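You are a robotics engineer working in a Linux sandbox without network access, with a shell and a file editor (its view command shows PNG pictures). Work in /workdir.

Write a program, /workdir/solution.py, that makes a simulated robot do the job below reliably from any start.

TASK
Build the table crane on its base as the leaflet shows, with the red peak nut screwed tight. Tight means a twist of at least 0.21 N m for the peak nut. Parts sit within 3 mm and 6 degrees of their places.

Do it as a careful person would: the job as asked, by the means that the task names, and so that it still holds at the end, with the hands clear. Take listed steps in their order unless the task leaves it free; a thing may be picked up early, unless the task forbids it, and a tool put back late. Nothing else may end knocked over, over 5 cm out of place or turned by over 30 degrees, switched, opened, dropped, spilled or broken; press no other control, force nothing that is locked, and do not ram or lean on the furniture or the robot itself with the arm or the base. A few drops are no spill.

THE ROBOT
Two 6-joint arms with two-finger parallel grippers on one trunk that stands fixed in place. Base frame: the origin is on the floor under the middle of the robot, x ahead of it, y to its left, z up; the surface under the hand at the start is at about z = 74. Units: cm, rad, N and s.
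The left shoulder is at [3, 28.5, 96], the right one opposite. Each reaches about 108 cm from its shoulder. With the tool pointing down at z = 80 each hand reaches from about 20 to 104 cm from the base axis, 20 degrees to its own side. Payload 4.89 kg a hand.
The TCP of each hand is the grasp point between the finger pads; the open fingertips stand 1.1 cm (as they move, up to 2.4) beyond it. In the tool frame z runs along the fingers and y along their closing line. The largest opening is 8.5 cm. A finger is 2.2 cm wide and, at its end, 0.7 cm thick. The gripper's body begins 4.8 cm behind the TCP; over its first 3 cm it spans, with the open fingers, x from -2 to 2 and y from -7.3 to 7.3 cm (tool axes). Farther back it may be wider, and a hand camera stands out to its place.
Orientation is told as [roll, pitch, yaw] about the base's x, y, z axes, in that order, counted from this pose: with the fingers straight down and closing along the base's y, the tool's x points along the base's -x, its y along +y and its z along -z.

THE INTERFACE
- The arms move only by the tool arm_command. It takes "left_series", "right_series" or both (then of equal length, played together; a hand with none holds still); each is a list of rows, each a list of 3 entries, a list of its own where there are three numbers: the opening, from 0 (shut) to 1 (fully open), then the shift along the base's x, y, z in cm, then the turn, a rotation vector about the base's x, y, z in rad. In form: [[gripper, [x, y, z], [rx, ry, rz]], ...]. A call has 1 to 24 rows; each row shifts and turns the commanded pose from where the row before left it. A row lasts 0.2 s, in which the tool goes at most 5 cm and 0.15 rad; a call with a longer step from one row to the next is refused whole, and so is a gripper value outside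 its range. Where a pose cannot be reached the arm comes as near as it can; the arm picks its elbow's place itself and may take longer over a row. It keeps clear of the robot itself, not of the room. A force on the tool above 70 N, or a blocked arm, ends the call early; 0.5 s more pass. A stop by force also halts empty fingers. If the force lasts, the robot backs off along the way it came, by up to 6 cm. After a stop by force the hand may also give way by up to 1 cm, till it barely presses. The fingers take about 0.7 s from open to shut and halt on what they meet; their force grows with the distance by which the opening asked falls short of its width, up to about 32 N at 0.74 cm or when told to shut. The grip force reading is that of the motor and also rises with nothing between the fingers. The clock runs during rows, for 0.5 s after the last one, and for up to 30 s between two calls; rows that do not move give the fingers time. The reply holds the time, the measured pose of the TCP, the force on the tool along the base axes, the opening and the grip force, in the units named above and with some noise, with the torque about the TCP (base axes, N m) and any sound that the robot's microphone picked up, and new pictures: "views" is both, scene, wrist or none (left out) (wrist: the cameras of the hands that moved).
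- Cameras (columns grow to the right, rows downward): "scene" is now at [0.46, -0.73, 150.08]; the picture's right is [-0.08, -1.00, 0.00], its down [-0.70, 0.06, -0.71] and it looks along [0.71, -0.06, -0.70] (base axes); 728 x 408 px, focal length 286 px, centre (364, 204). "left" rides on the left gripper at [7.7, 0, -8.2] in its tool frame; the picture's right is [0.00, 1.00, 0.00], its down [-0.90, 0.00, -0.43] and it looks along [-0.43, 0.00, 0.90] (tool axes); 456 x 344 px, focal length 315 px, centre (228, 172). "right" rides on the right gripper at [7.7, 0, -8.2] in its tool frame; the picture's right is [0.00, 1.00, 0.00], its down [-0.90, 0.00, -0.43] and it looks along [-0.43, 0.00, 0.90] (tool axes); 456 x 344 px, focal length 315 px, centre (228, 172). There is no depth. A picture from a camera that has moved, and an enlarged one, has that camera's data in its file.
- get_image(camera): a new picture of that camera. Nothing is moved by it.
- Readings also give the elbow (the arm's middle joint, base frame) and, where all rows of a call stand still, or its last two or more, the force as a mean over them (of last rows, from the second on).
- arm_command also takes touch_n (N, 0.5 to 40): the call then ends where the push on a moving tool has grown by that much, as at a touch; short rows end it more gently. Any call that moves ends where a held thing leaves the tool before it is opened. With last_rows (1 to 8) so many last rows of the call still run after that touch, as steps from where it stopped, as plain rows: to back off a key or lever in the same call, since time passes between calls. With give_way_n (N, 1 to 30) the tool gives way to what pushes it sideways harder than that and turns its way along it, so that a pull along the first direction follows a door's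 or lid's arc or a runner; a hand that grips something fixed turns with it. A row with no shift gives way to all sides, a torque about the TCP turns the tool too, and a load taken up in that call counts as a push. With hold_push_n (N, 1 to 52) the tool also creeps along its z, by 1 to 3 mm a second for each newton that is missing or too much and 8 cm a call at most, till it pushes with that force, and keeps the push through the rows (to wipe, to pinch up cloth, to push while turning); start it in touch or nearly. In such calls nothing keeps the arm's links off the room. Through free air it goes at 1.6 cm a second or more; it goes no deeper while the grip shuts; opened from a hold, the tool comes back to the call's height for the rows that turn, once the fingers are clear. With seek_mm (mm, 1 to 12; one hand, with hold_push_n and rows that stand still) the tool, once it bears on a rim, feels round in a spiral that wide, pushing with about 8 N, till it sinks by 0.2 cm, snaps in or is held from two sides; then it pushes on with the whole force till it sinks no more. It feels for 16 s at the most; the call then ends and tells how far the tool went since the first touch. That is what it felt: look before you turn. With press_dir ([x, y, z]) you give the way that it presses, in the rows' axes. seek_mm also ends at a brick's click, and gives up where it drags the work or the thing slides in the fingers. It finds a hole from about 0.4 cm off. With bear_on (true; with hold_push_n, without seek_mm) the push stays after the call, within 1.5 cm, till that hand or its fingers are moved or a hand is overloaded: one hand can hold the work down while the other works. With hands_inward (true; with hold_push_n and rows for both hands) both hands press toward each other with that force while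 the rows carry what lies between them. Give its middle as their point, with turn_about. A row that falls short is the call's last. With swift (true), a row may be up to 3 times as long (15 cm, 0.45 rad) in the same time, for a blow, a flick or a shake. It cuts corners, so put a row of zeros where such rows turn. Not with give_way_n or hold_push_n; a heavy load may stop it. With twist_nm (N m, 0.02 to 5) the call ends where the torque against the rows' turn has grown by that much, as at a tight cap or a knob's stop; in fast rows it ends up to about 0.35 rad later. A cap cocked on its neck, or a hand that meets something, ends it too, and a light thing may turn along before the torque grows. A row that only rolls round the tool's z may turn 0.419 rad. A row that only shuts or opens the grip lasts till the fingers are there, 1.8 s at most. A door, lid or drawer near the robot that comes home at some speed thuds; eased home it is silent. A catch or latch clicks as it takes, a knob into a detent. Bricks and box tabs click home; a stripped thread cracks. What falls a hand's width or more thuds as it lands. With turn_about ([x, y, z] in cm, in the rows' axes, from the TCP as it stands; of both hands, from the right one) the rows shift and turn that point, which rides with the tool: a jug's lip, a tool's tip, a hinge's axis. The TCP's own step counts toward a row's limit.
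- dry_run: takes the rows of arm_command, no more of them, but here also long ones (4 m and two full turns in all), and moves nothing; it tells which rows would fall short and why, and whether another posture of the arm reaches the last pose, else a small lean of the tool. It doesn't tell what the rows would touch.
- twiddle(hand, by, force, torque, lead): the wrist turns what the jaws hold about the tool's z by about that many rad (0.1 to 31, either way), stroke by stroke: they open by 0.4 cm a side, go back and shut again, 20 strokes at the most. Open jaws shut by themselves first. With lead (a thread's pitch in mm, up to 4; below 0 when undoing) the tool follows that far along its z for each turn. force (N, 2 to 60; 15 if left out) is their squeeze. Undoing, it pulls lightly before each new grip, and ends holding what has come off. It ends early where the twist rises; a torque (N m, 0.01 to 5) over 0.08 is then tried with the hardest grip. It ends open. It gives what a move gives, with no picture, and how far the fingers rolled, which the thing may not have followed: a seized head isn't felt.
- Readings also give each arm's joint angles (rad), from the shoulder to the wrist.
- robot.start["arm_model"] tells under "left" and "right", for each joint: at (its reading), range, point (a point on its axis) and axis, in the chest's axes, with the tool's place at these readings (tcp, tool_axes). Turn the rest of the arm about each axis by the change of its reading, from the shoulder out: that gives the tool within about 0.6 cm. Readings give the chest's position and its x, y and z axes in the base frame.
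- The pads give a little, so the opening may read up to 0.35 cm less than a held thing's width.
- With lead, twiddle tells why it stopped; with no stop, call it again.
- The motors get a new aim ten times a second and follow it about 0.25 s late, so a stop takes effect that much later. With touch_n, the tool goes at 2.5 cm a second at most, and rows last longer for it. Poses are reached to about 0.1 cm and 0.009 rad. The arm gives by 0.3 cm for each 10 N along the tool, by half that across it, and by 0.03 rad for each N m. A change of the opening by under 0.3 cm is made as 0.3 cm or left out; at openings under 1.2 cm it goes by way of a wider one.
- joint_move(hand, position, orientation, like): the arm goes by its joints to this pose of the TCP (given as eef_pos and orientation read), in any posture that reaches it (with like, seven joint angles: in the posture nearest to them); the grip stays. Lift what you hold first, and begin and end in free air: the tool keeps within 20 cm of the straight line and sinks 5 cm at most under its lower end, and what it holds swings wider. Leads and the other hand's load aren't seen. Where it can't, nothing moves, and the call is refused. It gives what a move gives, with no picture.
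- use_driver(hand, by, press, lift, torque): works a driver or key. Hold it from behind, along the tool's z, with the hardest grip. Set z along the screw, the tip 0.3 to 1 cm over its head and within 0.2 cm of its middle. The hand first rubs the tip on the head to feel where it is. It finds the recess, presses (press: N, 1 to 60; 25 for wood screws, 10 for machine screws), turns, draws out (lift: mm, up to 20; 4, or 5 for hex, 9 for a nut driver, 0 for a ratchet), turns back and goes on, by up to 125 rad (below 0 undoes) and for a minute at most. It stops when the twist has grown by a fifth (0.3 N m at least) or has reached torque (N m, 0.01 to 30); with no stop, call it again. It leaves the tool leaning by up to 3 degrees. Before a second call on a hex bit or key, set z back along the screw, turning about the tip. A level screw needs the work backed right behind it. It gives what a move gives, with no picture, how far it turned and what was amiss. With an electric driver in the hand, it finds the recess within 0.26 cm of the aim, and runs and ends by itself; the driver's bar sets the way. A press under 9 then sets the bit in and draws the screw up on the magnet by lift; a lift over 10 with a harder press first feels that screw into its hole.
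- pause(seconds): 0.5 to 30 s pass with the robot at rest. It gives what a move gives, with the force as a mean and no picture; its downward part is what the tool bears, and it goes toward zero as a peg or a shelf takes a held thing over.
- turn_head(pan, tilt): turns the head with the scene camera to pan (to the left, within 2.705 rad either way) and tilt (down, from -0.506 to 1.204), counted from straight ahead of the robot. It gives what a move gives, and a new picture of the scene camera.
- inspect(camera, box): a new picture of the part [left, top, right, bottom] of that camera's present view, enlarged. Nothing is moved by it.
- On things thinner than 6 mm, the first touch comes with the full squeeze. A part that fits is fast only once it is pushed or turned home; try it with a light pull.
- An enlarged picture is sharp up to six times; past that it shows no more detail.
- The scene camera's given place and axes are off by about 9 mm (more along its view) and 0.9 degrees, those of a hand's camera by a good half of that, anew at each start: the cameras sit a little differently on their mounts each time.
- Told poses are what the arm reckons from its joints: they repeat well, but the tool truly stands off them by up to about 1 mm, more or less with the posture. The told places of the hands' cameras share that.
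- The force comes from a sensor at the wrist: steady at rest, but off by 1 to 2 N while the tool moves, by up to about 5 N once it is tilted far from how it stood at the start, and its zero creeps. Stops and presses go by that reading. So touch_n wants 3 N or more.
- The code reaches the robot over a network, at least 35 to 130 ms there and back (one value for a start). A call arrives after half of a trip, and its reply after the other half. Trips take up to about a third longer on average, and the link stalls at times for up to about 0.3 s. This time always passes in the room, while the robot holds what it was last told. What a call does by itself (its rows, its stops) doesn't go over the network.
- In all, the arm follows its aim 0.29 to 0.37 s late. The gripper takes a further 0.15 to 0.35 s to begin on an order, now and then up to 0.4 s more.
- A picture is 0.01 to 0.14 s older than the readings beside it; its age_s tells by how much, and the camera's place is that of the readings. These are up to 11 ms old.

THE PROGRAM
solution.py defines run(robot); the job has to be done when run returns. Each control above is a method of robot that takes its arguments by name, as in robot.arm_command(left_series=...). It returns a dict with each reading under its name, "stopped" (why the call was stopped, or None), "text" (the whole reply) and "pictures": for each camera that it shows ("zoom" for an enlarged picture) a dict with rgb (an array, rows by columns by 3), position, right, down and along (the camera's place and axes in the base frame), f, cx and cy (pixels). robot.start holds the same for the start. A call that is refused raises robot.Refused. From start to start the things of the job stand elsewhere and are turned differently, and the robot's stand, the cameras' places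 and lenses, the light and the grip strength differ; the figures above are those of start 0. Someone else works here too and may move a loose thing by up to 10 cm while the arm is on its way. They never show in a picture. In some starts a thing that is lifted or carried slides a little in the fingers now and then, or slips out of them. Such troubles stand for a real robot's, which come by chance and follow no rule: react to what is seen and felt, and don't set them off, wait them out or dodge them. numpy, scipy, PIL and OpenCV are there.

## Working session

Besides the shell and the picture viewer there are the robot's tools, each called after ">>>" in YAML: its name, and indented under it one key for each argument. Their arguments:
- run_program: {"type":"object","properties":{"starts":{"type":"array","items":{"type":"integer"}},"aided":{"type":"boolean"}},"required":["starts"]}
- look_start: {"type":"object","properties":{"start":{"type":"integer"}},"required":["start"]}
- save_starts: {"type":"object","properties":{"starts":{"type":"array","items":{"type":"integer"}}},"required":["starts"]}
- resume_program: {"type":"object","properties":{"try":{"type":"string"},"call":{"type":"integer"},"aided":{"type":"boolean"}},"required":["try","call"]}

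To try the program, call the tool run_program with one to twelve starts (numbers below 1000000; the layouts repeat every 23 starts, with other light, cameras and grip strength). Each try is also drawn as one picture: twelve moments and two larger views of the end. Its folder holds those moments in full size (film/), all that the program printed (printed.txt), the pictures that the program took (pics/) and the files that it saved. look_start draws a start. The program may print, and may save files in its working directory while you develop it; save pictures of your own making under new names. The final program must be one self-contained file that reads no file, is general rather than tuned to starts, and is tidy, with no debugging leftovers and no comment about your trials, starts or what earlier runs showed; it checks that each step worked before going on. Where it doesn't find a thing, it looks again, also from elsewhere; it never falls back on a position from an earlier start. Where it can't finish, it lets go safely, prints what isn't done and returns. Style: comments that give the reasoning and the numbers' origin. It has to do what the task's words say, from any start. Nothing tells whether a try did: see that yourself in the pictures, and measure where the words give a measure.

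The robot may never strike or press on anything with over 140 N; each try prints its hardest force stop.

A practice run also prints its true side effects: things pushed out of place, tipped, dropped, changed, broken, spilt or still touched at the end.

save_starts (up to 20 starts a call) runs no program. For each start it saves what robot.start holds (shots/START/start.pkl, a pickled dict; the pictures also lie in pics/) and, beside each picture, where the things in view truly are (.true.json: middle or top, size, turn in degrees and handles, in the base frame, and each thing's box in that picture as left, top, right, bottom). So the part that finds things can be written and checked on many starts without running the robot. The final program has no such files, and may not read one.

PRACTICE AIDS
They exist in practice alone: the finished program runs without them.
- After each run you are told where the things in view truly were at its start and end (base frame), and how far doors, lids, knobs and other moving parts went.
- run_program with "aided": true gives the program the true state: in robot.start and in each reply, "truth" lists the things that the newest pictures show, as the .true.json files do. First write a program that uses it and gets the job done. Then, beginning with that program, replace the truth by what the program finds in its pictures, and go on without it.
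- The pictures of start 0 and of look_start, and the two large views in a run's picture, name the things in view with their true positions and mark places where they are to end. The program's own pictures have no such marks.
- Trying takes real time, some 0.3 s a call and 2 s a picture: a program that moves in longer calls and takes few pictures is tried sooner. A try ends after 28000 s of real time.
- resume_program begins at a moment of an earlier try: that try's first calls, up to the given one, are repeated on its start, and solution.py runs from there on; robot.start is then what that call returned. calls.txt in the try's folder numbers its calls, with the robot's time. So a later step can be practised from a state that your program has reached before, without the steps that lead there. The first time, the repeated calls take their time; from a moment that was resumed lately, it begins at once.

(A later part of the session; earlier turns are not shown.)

View /tmp/a84.png

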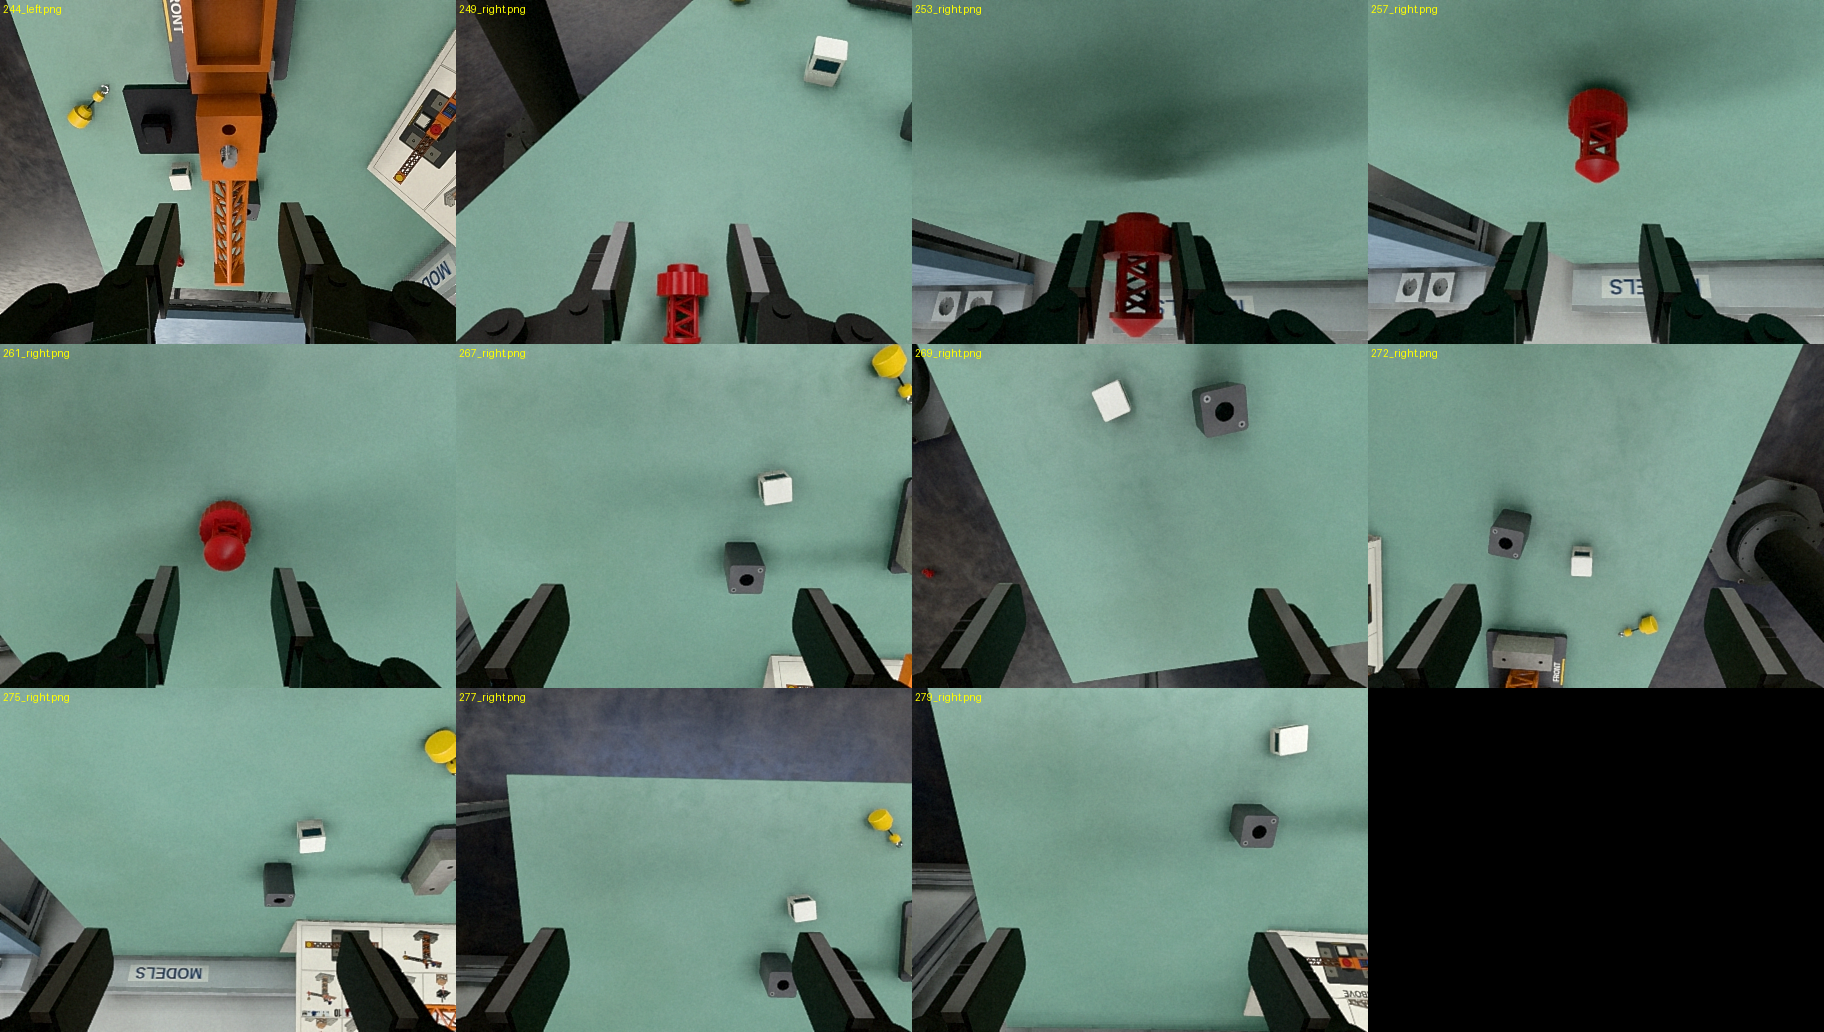

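```bash
cd /workdir/dev && timeout 500 python drops.py 2>&1 | cut -c1-200
```

```text
014_start0/ 328 hook   pick [100. -28.  79.] stop [100. -28.  83.] then [100.7, -27.7, 75.5] end [100.7, -27.7, 75.5] tilt 67 from stop 1 t 1.3
014_start1/ 41 slab   pick [ 67. -20.  77.] stop [ 83. -12.  82.] then [77.2, -15.1, 75.8] end [77.2, -15.1, 75.8] tilt 12 from stop 7 t 2.8
014_start1/ 234 slab   pick [ 67. -22.  77.] stop [ 72. -19.  84.] then [67.1, -22.0, 74.8] end [73.6, -20.3, 74.8] tilt 0 from stop 2 t 2.2
014_start1/ 436 slab   pick [67. 12. 77.] stop [68. 10. 87.] then [65.7, 13.0, 74.8] end [65.7, 13.0, 74.8] tilt 0 from stop 3 t 1.8
014_start10/ 49 slab   pick [69.  2. 77.] stop [80.  8. 82.] then [77.8, 6.9, 75.6] end [77.8, 6.9, 75.6] tilt 31 from stop 3 t 2.7
014_start19/ 81 slab   pick [78. 39. 77.] stop [78. 36. 87.] then [81.3, 39.2, 74.8] end [81.3, 39.2, 74.8] tilt 0 from stop 5 t 2.2
014_start19/ 91 slab   pick [81. 39. 77.] stop [79. 10. 84.] then [79.4, 16.4, 74.8] end [79.4, 16.3, 74.8] tilt 0 from stop 6 t 3.7
017_start1/ 69 slab   pick [74. 13. 77.] stop [74. 12. 84.] then [73.7, 12.7, 74.8] end [73.7, 12.7, 74.8] tilt 0 from stop 0 t 1.7
017_start10/ 316 nut    pick [ 74. -13.  77.] stop [ 74. -12.  79.] then [74.6, -20.7, 75.3] end [86.3, -20.9, 75.3] tilt 100 from stop 15 t 1.8
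017_start10/ 458 counte pick [71. 36. 78.] stop [ 82.  22. 108.] then [80.2, 28.0, 74.6] end [80.2, 28.0, 74.6] tilt 90 from stop 7 t 3.8
020_start15/ 54 slab   pick [78. 23. 77.] stop [78. 11. 82.] then [78.9, 17.9, 74.8] end [78.9, 17.9, 74.8] tilt 0 from stop 7 t 2.1
020_start16/ 40 slab   pick [73. 28. 77.] stop [80.  7. 87.] then [78.4, 13.9, 74.8] end [78.4, 13.9, 74.8] tilt 0 from stop 7 t 3.5
020_start16/ 63 slab   pick [77. 42. 77.] stop [77. 42. 86.] then [77.1, 41.7, 74.8] end [77.1, 41.7, 74.8] tilt 0 from stop 0 t 1.5
020_start16/ 73 slab   pick [77. 42. 77.] stop [74. 23. 87.] then [74.8, 27.0, 74.8] end [74.8, 27.0, 74.8] tilt 0 from stop 4 t 3.7
020_start9/ 166 jib    pick [85. 44. 77.] stop [85. 44. 98.] then [87.0, 43.1, 75.1] end [87.0, 43.2, 75.1] tilt 180 from stop 2 t 2.1
020_start9/ 216 nut    pick [ 99. -20.  77.] stop [ 92. -25.  87.] then [94.6, -12.4, 75.3] end [94.5, -12.2, 75.3] tilt 100 from stop 13 t 2.6
022_start27/ 151 deck   pick [ 76. -27.  77.] stop [ 76. -27. 100.] then [75.9, -30.6, 76.9] end [74.6, -31.0, 76.7] tilt 0 from stop 4 t 2.5
022_start33/ 298 cab    pick [ 73. -26.  77.] stop [ 72. -24.  95.] then [78.2, -16.8, 75.5] end [78.0, -16.8, 75.5] tilt 180 from stop 10 t 2.0
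022_start41/ 332 counte pick [79. 16. 78.] stop [77.  4. 98.] then [78.0, 8.8, 75.5] end [78.0, 8.8, 75.5] tilt 0 from stop 5 t 3.2
026_start48/ 144 deck   pick [ 82. -15.  77.] stop [ 82. -15. 101.] then [87.1, -18.6, 75.7] end [87.1, -18.6, 75.7] tilt 123 from stop 6 t 2.5
026_start48/ 177 deck   pick [ 67. -20.  78.] stop [ 68. -20.  81.] then [67.3, -20.6, 75.9] end [66.2, -18.4, 75.9] tilt 118 from stop 2 t 1.7
026_start48/ 249 nut    pick [ 67. -36.  77.] stop [ 73. -22.  93.] then [71.2, -26.3, 76.2] end [72.4, -23.6, 75.3] tilt 100 from stop 1 t 3.0
026_start50/ 68 slab   pick [83. 15. 77.] stop [72. -4. 80.] then [72.1, -3.9, 75.8] end [72.1, -3.9, 75.8] tilt 0 from stop 0 t 13.3
026_start50/ 169 deck   pick [ 76. -27.  77.] stop [ 76. -27.  95.] then [75.4, -28.1, 76.7] end [75.4, -28.1, 76.8] tilt 0 from stop 1 t 2.1
026_start52/ 166 nut    pick [87.  4. 77.] stop [87.  5. 87.] then [81.0, -6.0, 75.3] end [79.9, -5.7, 75.3] tilt 100 from stop 13 t 2.1
027_start55/ 86 slab   pick [86. -1. 77.] stop [86. -1. 81.] then [86.3, -0.7, 74.8] end [86.3, -0.7, 74.8] tilt 0 from stop 1 t 1.6
027_start55/ 166 jib    pick [96.  6. 77.] stop [95.  6. 96.] then [95.4, 1.1, 75.1] end [95.4, 1.1, 75.1] tilt 0 from stop 5 t 2.2
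027_start60/ 82 slab   pick [78. 43. 77.] stop [78. 43. 86.] then [78.1, 43.2, 74.8] end [78.1, 43.3, 74.8] tilt 0 from stop 0 t 1.7
027_start60/ 192 nut    pick [ 67. -30.  77.] stop [ 69. -25.  80.] then [63.5, -19.5, 75.3] end [47.9, -23.4, 1.3] tilt 100 from stop 21 t 2.3
028_start60/ 255 cab    pick [ 98. -18.  77.] stop [ 92. -18.  87.] then [98.0, -17.5, 75.5] end [98.0, -17.5, 75.5] tilt 0 from stop 6 t 2.4
028_start64/ 45 slab   pick [65.  2. 77.] stop [ 81. -19.  82.] then [80.6, -18.7, 75.8] end [80.6, -18.7, 75.8] tilt 0 from stop 0 t 3.8
028_start65/ 324 counte pick [63. 32. 78.] stop [70. 32. 87.] then [69.2, 31.7, 75.5] end [69.2, 31.7, 75.5] tilt 1 from stop 0 t 3.8
031_start43/ 207 nut    pick [ 97. -37.  78.] stop [ 95. -37.  86.] then [95.3, -42.3, 75.3] end [95.3, -42.3, 75.3] tilt 100 from stop 5 t 1.9
031_start44/ 70 slab   pick [79. 20. 77.] stop [79. 20. 84.] then [78.9, 20.0, 74.8] end [78.9, 20.0, 74.8] tilt 0 from stop 0 t 1.8
031_start44/ 220 nut    pick [77. 24. 77.] stop [ 77.  17. 102.] then [77.0, 17.8, 76.3] end [77.0, 17.8, 76.2] tilt 0 from stop 1 t 5.1
031_start44/ 283 winch  pick [87. 36. 78.] stop [ 85.  28. 102.] then [85.5, 28.2, 77.0] end [85.5, 28.2, 75.5] tilt 0 from stop 0 t 4.6
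031_start44/ 394 counte pick [75. 10. 78.] stop [73. 17. 98.] then [72.7, 16.1, 75.5] end [72.7, 16.1, 75.5] tilt 0 from stop 1 t 3.3
031_start72/ 42 slab   pick [65. 22. 77.] stop [68. 17. 87.] then [65.1, 15.2, 74.8] end [65.1, 15.2, 74.8] tilt 180 from stop 3 t 2.4
031_start72/ 100 slab   pick [80. 28. 77.] stop [80. 26. 87.] then [80.2, 27.2, 74.8] end [80.2, 27.2, 74.8] tilt 0 from stop 1 t 2.1
031_start72/ 226 nut    pick [ 67. -37.  77.] stop [ 68. -37.  79.] then [66.7, -36.8, 75.3] end [66.7, -36.8, 75.3] tilt 100 from stop 1 t 2.3
```

```bash
cd /workdir && ls dev; cat dev/mocks.sh; grep -n "stray" src/*.py; grep -n "def table_inset" -A28 src/*.py; grep -n "^CELLS" src/*.py; sed -n 1,200p dev/mock.py
```

```text
__pycache__
bias.pkl
cal1.pkl
col0.py
crane.py
crane014.py
crane032.py
digest.py
drops.py
ed.py
err.py
ex.py
final_err.py
fit0.py
fit1.pkl
fit19.pkl
fit2.pkl
fixed.pkl
g13.py
geo.py
harness.py
hb.py
hb2.py
hb3.py
hb4.py
hb5.py
k72.py
leaf_probe.py
mock.py
mockfinal.py
mocks.sh
models0.py
mounts.pkl
near.py
nutyaw.py
rb.py
rec.py
replay.py
sag1.py
sag2.py
sheet.py
show.py
slides.pkl
smoke.py
snap.py
strip.py
stub.py
t1.py
t10.py
t11.py
t12.py
t13.py
t2.py
t3.py
t4.py
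t5.py
t6.py
t7.py
t8.py
t9.py
truth.py
tt.py
twist.py
vt.py
xlib.py
#!/bin/bash
# mocks.sh DROP MOVE lay:seed ...
d=$1; m=$2; shift 2
printf '%s\n' "$@" | xargs -P 2 -I{} bash -c 'a={}; timeout 900 python /workdir/dev/mock.py ${a%:*} ${a#*:} '$d' '$m' > /tmp/mock_${a/:/_}.txt 2>&1'
for a in "$@"; do echo "== $a"; cat /tmp/mock_${a/:/_}.txt | cut -c1-150; done
src/b_kit.py:43:        self.stray = 19 if self.round else 11
src/d_world.py:84:        return np.maximum(shape.stray - self.insets[i, j], 0)
src/h_search.py:189:def table_inset(sights, z):
src/h_search.py-190-    """For each cell, how far it lies inside the outline of the table's green; negative outside."""
src/h_search.py-191-    green = cv2.erode((vote(sights, 'table', z) > .6).view(np.uint8), np.ones((5, 5), np.uint8))
src/h_search.py-192-    top = np.zeros_like(green)
src/h_search.py-193-    if green.any():
src/h_search.py-194-        cv2.fillConvexPoly(top, cv2.convexHull(cv2.findNonZero(green)), 1)
src/h_search.py-195-    # Along with the specks, the erosion took 1 cm off the outline.
src/h_search.py-196-    return 1 + .5 * (cv2.distanceTransform(top, cv2.DIST_L2, 5) - cv2.distanceTransform(1 - top, cv2.DIST_L2, 5))
src/h_search.py-197-
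src/h_search.py-198-
src/h_search.py-199-def patches(shape, sights, floor, area):
src/h_search.py-200-    """Middles of the patches of a part's colour that no known thing explains, the strongest first."""
src/h_search.py-201-    width = min(.25 * shape.radius, 1.5)
src/h_search.py-202-    votes = vote(sights, shape.colour, floor + 1.2) * area
src/h_search.py-203-    # Taking off a wider mean leaves little of a patch that is far larger than the part.
src/h_search.py-204-    votes = cv2.GaussianBlur(votes, (0, 0), width / .5) - cv2.GaussianBlur(votes, (0, 0), (width + shape.radius) / .5)
src/h_search.py-205-    while votes.max() > .27:
src/h_search.py-206-        peak = CELLS[np.unravel_index(votes.argmax(), votes.shape)]
src/h_search.py-207-        near = np.linalg.norm(CELLS - peak, axis=2) < shape.radius
src/h_search.py-208-        # The mean of the joined cells is nearer to the part's middle than the peak is.
src/h_search.py-209-        labels = cv2.connectedComponents(((votes > .4 * votes.max()) & near).view(np.uint8))[1]
src/h_search.py-210-        joined = labels == labels.flat[votes.argmax()]
src/h_search.py-211-        yield CELLS[joined].mean(0)
src/h_search.py-212-        votes[joined | (np.linalg.norm(CELLS - peak, axis=2) < 3 * width)] = 0
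src/h_search.py-213-
src/h_search.py-214-
src/h_search.py-215-def rough_poses(shape, sights, spot, floor, rests, count):
src/h_search.py-216-    """Tries a part at every yaw and place round a spot, against views redrawn as seen from above.  Gives the best poses."""
src/h_search.py-217-    scale, z = np.clip(22 / shape.radius, 3, 8), floor + 1.2
src/h_search.py:14:CELLS = np.dstack(np.meshgrid(np.arange(35, 125, .5), np.arange(-80, 80, .5), indexing='ij'))
"""Development only: a crude stand-in for the robot, to catch slips in the program's logic.  mock.py LAYOUT SEED DROP_RATE [MOVE_RATE]"""
from vt import *
import harness,os
COL=dict(orange=(1.55,.8,.27),red=(1.3,.3,.28),yellow=(1.5,1.3,.3),blue=(.25,.5,1.1),stone=(.85,.85,.85),white=(1.45,1.45,1.45),dark=(.5,.5,.52),black=(.2,.2,.2),any=(1.05,1.05,1.05))
LIGHT=unit([-.35,.25,.9])
class Mock:
    class Refused(Exception): pass
    def __init__(s,lay,seed,drop,move=0):
        s.start=pickle.load(open('/workdir/shots/0/start.pkl','rb')); s.w=truth.world(K,lay); s.rng=np.random.default_rng(seed); s.drop=drop; s.move=move; s.t=0
        s.h={k:Hand(s,k) for k in('left','right')}; s.rolled=0; s.fall=None
        for h in s.h.values(): h.gap=FULL_GAP
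    def reply(s,stopped=None):
        r=dict(t=s.t,stopped=stopped,pictures={})
        for k,h in s.h.items():
            r.update({k+'_eef_pos':h.tool[:3,3].copy(),k+'_orientation':Rotation.from_matrix(h.tool[:3,:3]@FINGERS_DOWN).as_euler('xyz'),k+'_finger_gap':h.gap,k+'_wrist_force':[0,0,0],k+'_torque':[0,0,0]})
        return r
    def settle(s,t,T,tumble=False):
        w=s.w; sh=t.shape
        if t is w.crane[0]: t.pose=upright(T,74); return
        if w.step and w.step.name==sh.name and not tumble:
            P=sh.likest(T,w.place); d=(P-w.place)[:3,3]
            if length(d[:2])<.3 and d[2]<1.2 and lean(P)<.1: t.pose=shifted(w.place,THREAD*UP*(sh.name=='nut')); w.crane.append(t); return
        D=sh.downs.reshape(-1,3); k=s.rng.integers(len(D)) if tumble and s.rng.random()<.6 else (D@-T[2,:3]).argmax()
        c=apply(T,sh.middle[None])[0]; T=turned_about(T,c,swing(T[:3,:3]@D[k],-UP)); T=shifted(T,(74-Thing(sh,T).bottom)*UP)
        for r in np.arange(0,30,.1):
            P=shifted(T,np.r_[s.rng.normal(size=2)*r,0])
            if w.part_room(Thing(sh,P),w.others(t))>-.1 and Thing(sh,P).middle[0]>62: break
        t.pose=P
    def fingers(s,h,gap):
        w=s.w
        if h.holds and gap>h.gap+.1: t,h.holds=h.holds,None; s.settle(t,t.pose)
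        if not h.holds:
            for t in w.things if gap<h.gap else ():
                if not t.shape.grips: continue
                p=apply(inverse(h.tool)@t.pose,t.shape.skin); tip=fingertip(max(h.gap-1,1.3))
                p=p[(np.abs(p[:,0])<1.1)&(np.abs(p[:,1])<h.gap/2+.3)&(p[:,2]<tip)&(p[:,2]>tip-3.75)]
                if len(p)>3 and np.ptp(p[:,1])>gap:
                    h.gap=np.ptp(p[:,1]); s.fixed=t in w.crane[1:] and t.shape.name=='nut' and s.rolled>0
                    if t in w.crane[1:] and not s.fixed: w.crane=w.crane[:w.crane.index(t)]
                    if s.fixed: return
                    t.pose=shifted(t.pose,-h.tool[:3,1]*(p[:,1].max()+p[:,1].min())/2); h.holds,h.grip=t,inverse(t.pose)@h.tool
                    s.fall=s.rng.uniform(3,25) if s.rng.random()<s.drop and t is not w.crane[0] else None
                    return
            h.gap=gap
    def arm_command(s,left_series=None,right_series=None,touch_n=None,**o):
        h=s.h['left' if left_series else 'right']; rows=left_series or right_series; w=s.w; assert len(rows)<=24
        if s.rng.random()<s.move and not h.holds and not touch_n and len(rows)>3 and s.t>100 and w.loose():
            t=min(w.loose(),key=lambda t:length(t.middle-h.tool[:3,3]-np.sum([r[1] for r in rows],0)))
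            s.settle(t,shifted(t.pose,np.r_[s.rng.uniform(-6,6,2),0])); crane.note('MOCK moved',t.shape.name,t.middle)
        s.t+=.9
        for g,d,r in rows:
            assert length(d)<=5 and length(r)<=.15 and 0<=g<=1,(g,d,r)
            s.fingers(h,g*FULL_GAP); s.t+=.2
            for _ in range(4):
                h.tool=pose(h.tool[:3,3]+np.array(d)/4,turn(np.array(r)/4)@h.tool[:3,:3]); t=h.holds
                if not t: continue
                t.pose=h.tool@inverse(h.grip)
                if s.fall is not None:
                    s.fall-=length(d)/4
                    if s.fall<0: h.holds=None; h.gap=0; s.settle(t,t.pose,True); crane.note('MOCK dropped',t.shape.name,t.middle,lean(t.pose)/DEG); return s.reply('the held thing left the tool')
                floor=74
                if w.step and w.step.name==t.shape.name and length((t.shape.likest(t.pose,w.place)-w.place)[:2,3])<.5: floor=Thing(t.shape,w.place).bottom+THREAD*(t.shape.name=='nut')
                if d[2]<0 and t.bottom<floor-.05 and touch_n: return s.reply('force')
        return s.reply()
    def twiddle(s,hand,by,**o):
        w=s.w; nut=w.crane[NUT]; go=min(by,37.5-s.rolled); s.rolled+=go; nut.pose=shifted(nut.pose,-go*THREAD/37.5*UP); s.h[hand].gap=3.6; s.t+=4.5*abs(go)
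        return dict(s.reply('the twist at the wrist rose to the torque asked for' if go<by else None),**{'fingers rolled':go})
    def get_image(s,camera):
        h=s.h[camera]; v=View(h,h.tool,h.gap); eye=v.camera[:3,3]; W,Hh=v.size
        rays=v.rays(np.dstack(np.meshgrid(np.arange(W),np.arange(Hh))).astype(float))
        depth=(74-eye[2])/np.minimum(rays[...,2],-1e-6); p=eye+rays*depth[...,None]
        on=(p[...,0]>58)&(p[...,0]<135)&(np.abs(p[...,1])<75); im=np.where(on[...,None],TABLE_COLOUR,[.6,.5,.42]).astype(np.float32); depth[~on]=999
        for t in s.w.things:
            e=apply(inverse(t.pose),eye[None])[0]; hulls=list(t.shape.hulls)
            if t.shape.name=='nut': hulls.append((np.unique(ConvexHull(t.shape.pieces[2][0]).equations.round(5),axis=0),t.shape.pieces[2][0],'red'))
            for planes,corners,colour in hulls:
                px=v.project(apply(t.pose,corners))[0]; (u0,v0),(u1,v1)=np.clip([px.min(0),px.max(0)+2],0,v.size).astype(int)
                if u1>u0 and v1>v0:
                    R=rays[v0:v1,u0:u1]@t.pose[:3,:3]; f=entry(planes,e,R); near=f<depth[v0:v1,u0:u1]
                    q=e+R[near]*f[near][:,None]; n=planes[(q@planes[:,:3].T+planes[:,3]).argmax(1),:3]@t.pose[:3,:3].T
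                    depth[v0:v1,u0:u1][near]=f[near]; im[v0:v1,u0:u1][near]=(.62+.42*(n@LIGHT).clip(-.3,1))[:,None]*np.array((1.6,1.6,1.6) if t.shape.name=='leaflet' else COL[colour])
        for t in s.w.things:
            E=t.shape.edges; E=E[(E[:,6:9]==E[:,9:12]).all(1)] if len(E) else E
            if len(E):
                P=apply(t.pose,np.concatenate([E[:,:3]+k*E[:,3:6] for k in np.linspace(-.1,.1,7)])); px,d=v.project(P); px=px.round().astype(int); ok=((px>=0)&(px<v.size)).all(1); px,d=px[ok],d[ok]
                ok=depth[px[:,1],px[:,0]]>d-.1; im[px[ok,1],px[ok,0]]*=.5
        balls=np.vstack([pad_balls(h.gap),gripper_balls(h.gap)]); px,far=v.project(apply(h.tool,balls[:,:3])); fd=np.full(depth.shape,999,np.float32)
        for i in np.argsort(-far):
            if far[i]>4: cv2.circle(fd,tuple(int(x) for x in px[i]),int(v.f*balls[i,3]/far[i]),far[i],-1)
        im[fd<depth]=.2; im=cv2.GaussianBlur(im,(0,0),.6)*140+s.rng.normal(0,2,im.shape); s.t+=.1
        return dict(s.reply(),pictures={camera:dict(rgb=im.clip(0,255).astype('uint8'))})
if __name__=='__main__':
    lay,seed=map(int,sys.argv[1:3]); d='/workdir/runs/mock_%d_%d'%(lay,seed); os.makedirs(d,exist_ok=True); os.chdir(d)
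    m=Mock(lay,seed,*map(float,sys.argv[3:])); harness.run(m,limit=4000); print('MOCK',lay,seed,'built',len(m.w.crane)-1,'rolled',m.rolled)
```

```bash
cd /workdir/dev && cat vt.py truth.py | head -90; for f in t5 t6 t7 t8 t9 t10 t11 t12 t13; do echo "--- $f"; head -c 500 $f.py; echo; done; sed -n 25,60p ../src/b_kit.py
```

```text
"""Development only: views from recorded runs."""
import sys; sys.path.insert(0,'/workdir/dev')
from crane import *
import crane,rec,truth,pickle,time,copy
from sheet import sheet
np.set_printoptions(precision=3,suppress=True,linewidth=200)
K=make_kit()
class FH: pass
def load(run,ns=None):
    """n -> view, with .things (Thing list) and .held"""
    L=rec.load(run); S=L[0][2]; H={}
    for side in('left','right'): H[side]=Hand(type('R',(),{'start':S}),side)
    V={};n=0
    for i,(name,k,r,tag) in enumerate(L[1:]):
        if name=='note': note=k; continue
        n+=1
        if name=='get_image' and (ns is None or n in ns):
            _,side,tool,gap,things,mount,table=note; h=copy.copy(H[side]); h.tool,h.gap,h.mount=tool,gap,mount
            v=View(h,tool,gap).expose(r['pictures'][side]['rgb']); H[side].white=h.white; v.tag=tag; v.n=n; v.table=table; v.rgb=r['pictures'][side]['rgb']
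            v.things=[Thing(K[a],b) for a,b,c in things]; v.held=next((t for t,x in zip(v.things,things) if x[2]),None); v.truth=r.get('truth'); V[n]=v
    return V
def canvas(v,s=2,g=.8):
    im=cv2.resize((255*np.clip(v.image*.6,0,1)**g).astype('uint8'),None,fx=s,fy=s,interpolation=cv2.INTER_CUBIC)
    cv2.putText(im,str(v.n),(3,20),0,.7,(255,0,255),1,cv2.LINE_AA); return im
def draw(im,v,shape,T,sight=None,s=2,col=None):
    m=Marks(sight or Sight(v,[]),shape,T).match(.1)
    for p,st,o in zip(v.project(apply(T,m.points))[0],m.strength,m.offsets):
        c=col or ((0,255,255) if st>.5 and abs(o)<1.5 else (255,0,255) if st>.5 else (255,255,255))
        cv2.circle(im,tuple(np.round(((p+.5)*s-.5)*16).astype(int)),12,c,-1,cv2.LINE_AA,4)
    return im
"""Development only: true poses from the practice aids."""
import json,numpy as np
import crane as C
NAMES={'ballast slab':'slab','counterweight':'counterweight','crane base':'base','crane cab':'cab','crane jib':'jib','crane winch':'winch','hook block':'hook','mast section':'mast','peak nut':'nut','slewing deck':'deck'}
CEN={'slab':(0,0,.8),'counterweight':(0,0,1.5),'base':(0,0,1.9),'cab':(0,0,1.5),'jib':(3.6,0,1.1),'winch':(0,0,1.5),'hook':(0,0,-1.7),'mast':(0,0,3.3),'nut':(0,0,2.2),'deck':(0,-1.35,2.75)}
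def topose(K,t):
    n=NAMES[t['name']]; s=K[n]; yaw=np.radians(t['yaw'])
    if t['tilt']<8:
        R=C.spin(yaw)[:3,:3]
    else:
        r=s.rests[0]; h=np.arctan2(r[1,2],r[0,2]); want=yaw-(np.pi/2-.035 if n=='hook' else 0)
        R=(C.spin(want-h)@r)[:3,:3]
    T=C.pose(np.array(t['centre'])-R@CEN[n],R)
    if t['tilt']>=8: T[2,3]=74+s.rests[0][2,3]
    return n,T
def layout(K,i):
    th={}
    for c in('scene','left','right'):
        for t in json.load(open(f'/workdir/shots/{i%23}/pics/000_{c}.true.json'))['things']: th[(t['name'],tuple(t['centre']))]=t
    return [topose(K,t) for k,t in sorted(th.items())]
_K=None
def world(K,i):
    import pickle,os
    old=C.make_kit; C.make_kit=lambda:K; w=C.World(74.); C.make_kit=old
    w.things=[C.Thing(K[n],T) for n,T in layout(K,i)]; w.begin(w.all('base')[0])
    if os.path.exists('/workdir/dev/fixed.pkl'):
        w.things+=[C.Thing(K[n],T) for n,T in pickle.load(open('/workdir/dev/fixed.pkl','rb'))[i%23].items() if T is not None]
    return w
--- t5
from vt import *
M=pickle.load(open('/workdir/dev/mounts.pkl','rb'))
COUNT=dict(base=1,mast=3,jib=1,deck=1,stand=1,slab=4,cab=1,winch=1,nut=1,hook=1,counterweight=2)
for s in map(int,sys.argv[1:]):
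    H,V=load('011_start%d'%s); w=truth.world(K,s)
    for side,h in H.items(): h.mount=M[s,side]
    known=[]; S=[Sight(v,known) for v in V]; top=table_top(S,74)
    L=find_leaflet(S,74); print('== start',s,'leaflet',L and (round(L[0]/DEG),L[1].mean(0),np.sort(L[1][:,1])[[0,2,-3,-1]],len(L[1])))
    a
--- t6
"""stand and leaflet poses for all layouts, from the scene pictures / surveys"""
from vt import *
M=pickle.load(open('/workdir/dev/mounts.pkl','rb')); ims=[]
for s in (2,3,5,8,10,11,13,18):
    H,V=load('011_start%d'%s)
    for side,h in H.items(): h.mount=M[s,side]
    t0=time.time(); L=find_leaflet([Sight(v,[]) for v in V],74); print(s,L is not None and (L[:3,3],heading(L)/DEG),time.time()-t0)
    v=V[10]; im=canvas(v,1)
    if L is not None:
        p=v.project(apply(L,[[0,-21,5],[0,-21,0],[0
--- t7
"""rough stand and leaflet poses for the offline planner tests"""
from vt import *
out={}
for i in range(20):
    S=pickle.load(open(f'/workdir/shots/{i}/start.pkl','rb')); P=S['pictures']['scene']; w=truth.world(K,i); w.things=[t for t in w.things if t.shape.grips]
    h=FH(); h.lens=P['f'],np.array([P['cx'],P['cy']])-.5,np.array([728,408]); h.white=np.full(3,150,'f4')
    C=pose(P['position'],Rotation.from_matrix(np.array([P[k] for k in('right','down','along')]).T).as_matrix()); h.mount=np.eye
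--- t8
"""offline run of the planner"""
from vt import *
class FR: start=pickle.load(open('/workdir/shots/0/start.pkl','rb'))
import os; EDGE=float(os.environ.get('EDGE',57))
H=[Hand(FR,h) for h in('left','right')]
def sim(w,tag,verbose=False):
    P=Planner(w,H); w.insets=CELLS[...,0]-EDGE; w.spots=grid(np.arange(62,92,2.),np.arange(-44,45,2.)); o=[]; t0=time.time(); n=0; worst=0
    while len(w.crane)<16 and n<40:
        n+=1; t1=time.time()
        try: m=P.next_move()
        except Trouble as e: 
--- t9
from t8 import *
wr=Planner.within_reach; pa=Planner.put_aside; de=Planner.detour
def a(s,t,th): r=wr(s,t,th); print('reach',t.shape.name,t.middle,r,[c.min() for c,_ in s.picks(t,th).values()]) if t.shape.name=='counterweight' else 0; return r
def d(s,t,picks,places,ahead=()):
    b=[c.min() for c,_ in picks.values()]; r=de(s,t,picks,places,ahead)
    if t.shape.name=='counterweight': print('detour',t.middle,r,b,[c.min() for c,_ in picks.values()],[c.min() for c,_ in places.values()])
    return
--- t10
from vt import *
import collections
D=collections.defaultdict(list)
for run in sys.argv[1:]:
    L=[x for x in rec.load(run) if x[0]!='note']
    ns=[n for n,x in enumerate(L) if x[0]=='get_image' and x[3] in('put_in','put_down')]
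    if run=='014_start1': ns=[n for n in ns if n<120 or 295<n<302]
    V=load(run,ns); last=-9
    for n,v in V.items():
        t=v.held
        if t is None: continue
        sc,T=find_in_hand(t.shape,t.pose,Sight(v,[u for u in v.things if u is not t])); ch=inverse(v
--- t11
"""offline tumbled search on recorded views: t11.py RUN n1,n2,.. kind [which]"""
from vt import *
def scene(V,kind,centre):
    v=list(V.values())[-1]; old=crane.make_kit; crane.make_kit=lambda:K; w=World(v.table); crane.make_kit=old
    tr=[(truth.NAMES[t['name']],np.array(t['centre'])) for u in V.values() for t in u.truth]
    for t in v.things:
        n=t.shape.name
        if n in('leaflet','stand'): w.things.append(t); continue
        c=apply(t.pose,[truth.CEN[n]])[0]
        if any(a==n 
--- t12
"""offline: the planner with a part in every rest: t12.py SEED kinds"""
from vt import *
class FR: start=pickle.load(open('/workdir/shots/0/start.pkl','rb'))
H=[Hand(FR,h) for h in('left','right')]
def setup(lay,kind):
    w=truth.world(K,lay); w.spots=grid(np.arange(66,92,2.),np.arange(-44,45,2.))
    num=next(n for n,s in enumerate(STEPS,1) if s.name==kind)
    while len(w.crane)<num:
        t=w.loose(w.step.name)[0]; t.pose=w.place; w.crane.append(t)
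    return w
def settle_rest(sh,T):
    d
--- t13
"""Development only: the insets as measured, and the way in for the moves of recorded runs."""
from vt import *
import snap,glob,replay
run=sys.argv[1]; r=replay.Fake(run,60); b=Builder(r)
try: b.watcher.get_bearings(0.)
except replay.End as e: print(e)
I=b.world.insets; im=cv2.applyColorMap(np.clip(I*8,0,255).astype('uint8'),cv2.COLORMAP_JET); im[np.abs(I-11)<.3]=255; im[np.abs(I-19)<.3]=0; im[I<=0]=60
for t in b.world.things:
    p=2*(t.middle[:2]-CELLS[0,0]); cv2.circle(im,(int(p[1]),int(p[0]
def spread(half, step):
    """Evenly spread values from -half to half, at most step apart."""
    return np.linspace(-half, half, int(math.ceil(2 * half / step - 1e-6)) + 1)


def grid(*axes):
    return np.array(list(itertools.product(*axes)), float)


class Shape:
    """A kind of part: edges and colours for the cameras, solids and grips for the planner."""

    def __init__(self, name, turns, colour, step=.15):
        self.name, self.turns, self.colour, self.step = name, turns, colour, step
        # The motions that leave the part looking and fitting the same: so many turns about z.
        self.alike = spin(np.arange(turns) * 2 * math.pi / turns)
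        self.round = turns > 4
        # How far it may get from where it falls.  On its side a round part leans by 10 degrees and rolls in a circle 16 cm wide.
        self.stray = 19 if self.round else 11
        self.edges, self.pieces, self.hulls, self.prisms = [], [], [], []
        self.balls, self.faces = [], []

    def line(self, a, b, n1, n2, inner, weight=1.):
        """Sample points of an edge between two faces with the normals n1 and n2.  inner: how well it shows off the outline."""
        size = length(b - a)
        n = max(1, round(size / self.step))
        for t in (np.arange(n) + .5) / n:
            self.edges.append(np.r_[a + t * (b - a), (b - a) / size, n1, n2, inner, weight * size / n])

    def body(self, profile, at=(0, 0), colour=None, drawn=1., opaque=True):
        """A convex piece; profile lists (z, half x, half y, corner radius) from below.  drawn: how much its edges count."""
        rings = [outline(a, b, r, z) + [*at, 0] for z, a, b, r in profile]
        sides = [unit(np.cross(np.roll(lo, -1, 0) - lo, hi - lo)) for lo, hi in zip(rings, rings[1:])]
        m = len(rings[0])
        if drawn:
            normals = [np.tile(-UP, (m, 1))] + sides + [np.tile(UP, (m, 1))]
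```

```bash
cd /workdir/dev && cat t8.py t13.py t12.py; grep -n "def make_hook" -A22 ../src/b_kit.py; grep -n "def make_nut" -A22 ../src/b_kit.py; grep -n "hook\|nut" ../src/b_kit.py | head -30
```

```text
"""offline run of the planner"""
from vt import *
class FR: start=pickle.load(open('/workdir/shots/0/start.pkl','rb'))
import os; EDGE=float(os.environ.get('EDGE',57))
H=[Hand(FR,h) for h in('left','right')]
def sim(w,tag,verbose=False):
    P=Planner(w,H); w.insets=CELLS[...,0]-EDGE; w.spots=grid(np.arange(62,92,2.),np.arange(-44,45,2.)); o=[]; t0=time.time(); n=0; worst=0
    while len(w.crane)<16 and n<40:
        n+=1; t1=time.time()
        try: m=P.next_move()
        except Trouble as e: o.append('FAIL '+str(e)); break
        worst=max(worst,time.time()-t1); t=m.thing; nm=t.shape.name; arm=m.hand.arm
        rise=STEPS[len(w.crane)-1].depth+1 if m.final else LIFT
        if find_way(w,arm,m.hand.rest,shifted(m.pick,LIFT*UP),m.grip.open,w.things) is None: o.append('NOWAY-to-'+nm)
        if nm!='base' and not True: o.append('NOWAY-carry-'+nm)
        if t is not w.crane[0] and m.place is not None:
            h=m.hand; keep=h.tool,h.gap; h.tool,h.gap,h.holds,h.grip=m.pick,m.grip.width,t,m.grip.tool; t2=time.time()
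            r=w.risk(t.shape,t.middle[None])[0]; leg=P.way_in(h,shifted(m.place,rise*UP)); (h.tool,h.gap),h.holds=keep,None
            if r>1.5: o.append('<r%.0f %s %.1fs>'%(r,None if leg is None else (leg[-1,:2,3]-leg[0,:2,3]).round().astype(int),time.time()-t2))
        old=t.middle; t.pose=m.place@inverse(m.grip.tool)
        if find_way(w,arm,shifted(m.place,LIFT*UP),m.hand.rest,m.grip.open,w.things) is None: o.append('NOWAY-from-'+nm)
        roll=abs(np.arcsin(m.pick[2,1]))/DEG
        d='%s%s'%(m.hand.side[0].upper(),nm[:4])+('(%.1f p%.0f t%.0f%s)'%(m.cost,m.grip.pitch/DEG,tilts(m.pick)/DEG,' r%.0f'%roll if roll>2 else '') if m.cost>1.2 or verbose else '')
        if m.final: w.crane.append(t); o.append(d)
        else: o.append('*'+d+'%s>%s'%(old[:2].round().astype(int),t.middle[:2].round().astype(int)))
    print(tag,'n=%d %.0fs max %.0f:'%(n,time.time()-t0,worst),*o,flush=True)
if __name__=='__main__':
    for i in map(int,sys.argv[1:]): sim(truth.world(K,i),i)
"""Development only: the insets as measured, and the way in for the moves of recorded runs."""
from vt import *
import snap,glob,replay
run=sys.argv[1]; r=replay.Fake(run,60); b=Builder(r)
try: b.watcher.get_bearings(0.)
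except replay.End as e: print(e)
I=b.world.insets; im=cv2.applyColorMap(np.clip(I*8,0,255).astype('uint8'),cv2.COLORMAP_JET); im[np.abs(I-11)<.3]=255; im[np.abs(I-19)<.3]=0; im[I<=0]=60
for t in b.world.things:
    p=2*(t.middle[:2]-CELLS[0,0]); cv2.circle(im,(int(p[1]),int(p[0])),3,(255,0,255),-1)
cv2.imwrite('/workdir/pics/o.png',cv2.resize(im[::-1,::-1],None,fx=3,fy=3))
"""offline: the planner with a part in every rest: t12.py SEED kinds"""
from vt import *
class FR: start=pickle.load(open('/workdir/shots/0/start.pkl','rb'))
H=[Hand(FR,h) for h in('left','right')]
def setup(lay,kind):
    w=truth.world(K,lay); w.spots=grid(np.arange(66,92,2.),np.arange(-44,45,2.))
    num=next(n for n,s in enumerate(STEPS,1) if s.name==kind)
    while len(w.crane)<num:
        t=w.loose(w.step.name)[0]; t.pose=w.place; w.crane.append(t)
    return w
def settle_rest(sh,T):
    d=-T[2,:3]; D=sh.downs.reshape(-1,3); k=(D@d).argmax(); R=swing(T[:3,:3]@D[k],-UP)
    T=turned_about(T,apply(T,sh.middle[None])[0],R); return shifted(T,(74-Thing(sh,T).bottom)*UP),math.acos(min(1,D[k]@d))/DEG
def sim(w,tag):
    P=Planner(w,H); o=[]; t0=time.time(); n0=len(w.crane); n=0; worst=0
    for t in w.loose(): P.cleared[t]=t.middle
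    while len(w.crane)==n0:
        n+=1; t1=time.time()
        if n>7: o.append('LOOP'); break
        try: m=P.next_move()
        except Trouble as e: o.append('FAIL '+str(e)); break
        t=m.thing; nm=t.shape.name; h=m.hand; old=t.middle
        d='%s%s(%.1f t%.0f)'%(h.side[0].upper(),nm[:4],m.cost,tilts(m.pick)/DEG)
        if m.place is None:
            h.holds,h.grip,h.width,h.gap,h.tool,h.origin=t,inverse(t.pose)@m.pick,m.grip.width,m.grip.width,m.pick,m.pick
            tool=P.way_down(h); h.holds=None; T=tool@inverse(h.grip); fall=Thing(t.shape,T).bottom-74
            t.pose,a=settle_rest(t.shape,T); t.resting=True; t.vague=False
            o.append('PINCH'+d+' w%.1f askew%.0f fall%.1f%s'%(m.grip.width,a,fall,' BACK'*(tool is h.origin)))
        else:
            t.pose=m.place@inverse(m.grip.tool); t.resting=True
            if m.final: w.crane.append(t); o.append(d)
            else: o.append('*'+d)
        worst=max(worst,time.time()-t1)
    print(tag,'%.0fs max %.0f:'%(time.time()-t0,worst),*o,flush=True)
if __name__=='__main__':
    rng=np.random.default_rng(int(sys.argv[1]))
    for kind in sys.argv[2:]:
        sh=K[kind]
        for r in range(len(sh.rests)):
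            lay=int(rng.integers(20)); w=setup(lay,kind)
            for t in w.loose(kind)[1:]: w.things.remove(t)
            t=w.loose(kind)[0]
            for _ in range(500):
                T=lying(sh,sh.rests[r],rng.uniform(0,6.28),np.r_[rng.uniform(66,92),rng.uniform(-35,35),74])
                if w.part_room(Thing(sh,T),w.others(t))>0: break
            t.pose=T; sim(w,'%s rest%d lay%d %s'%(kind,r,lay,t.middle[:2].round()))
188:    nut = Shape('nut', 24, 'red', .1).body(lathe((0, .87), (.5, .87))).body(lathe((.5, 1.39), (1.6, 1.39)))
189:    nut.body(block(1.6, 3.6, .7, .7, .2), drawn=0, opaque=False)
190:    nut.body(lathe((3.6, 1), (3.8, 1), (4.4, .2))).rim(0, .45, .45, .45, normal=-UP)
191:    nut.face(1, (0, 0, 1.05), (.3, 1.39, .55)).finish((0, 0, 1.7), (.98, 0, .18), -UP)
193:    hook = Shape('hook', 24, 'yellow', .1).body(lathe((0, 1.2), (1.5, 1.2), (1.6, 1.1)))
194:    hook.body(lathe((-.9, .55), (-.7, .75), (0, .75))).body(lathe((-2.6, .11), (-.9, .11)), colour='any')
195:    hook.body(lathe((-3.8, .35), (-3.6, .55), (-2.8, .55), (-2.6, .35)))
196:    hook.body(lathe((-5, .33), (-3.8, .5)), colour='any', drawn=0, opaque=False)
197:    hook.face(1, (0, 0, .95), (.3, 1.2, .53)).finish((0, 0, .1), (.98, 0, -.17), UP)
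218:    # The hook's stand is screwed to the table.
222:    return {s.name: s for s in (leaflet, base, mast, jib, deck, stand, slab, cab, winch, nut, hook, weight)}
```

```bash
cd /workdir/dev && (timeout 300 python t13.py 031_start72/ 2>&1 | tail -5); ls -t /tmp/*.png | head -3
```

```text
/tmp/a84.png
/tmp/a81.png
```

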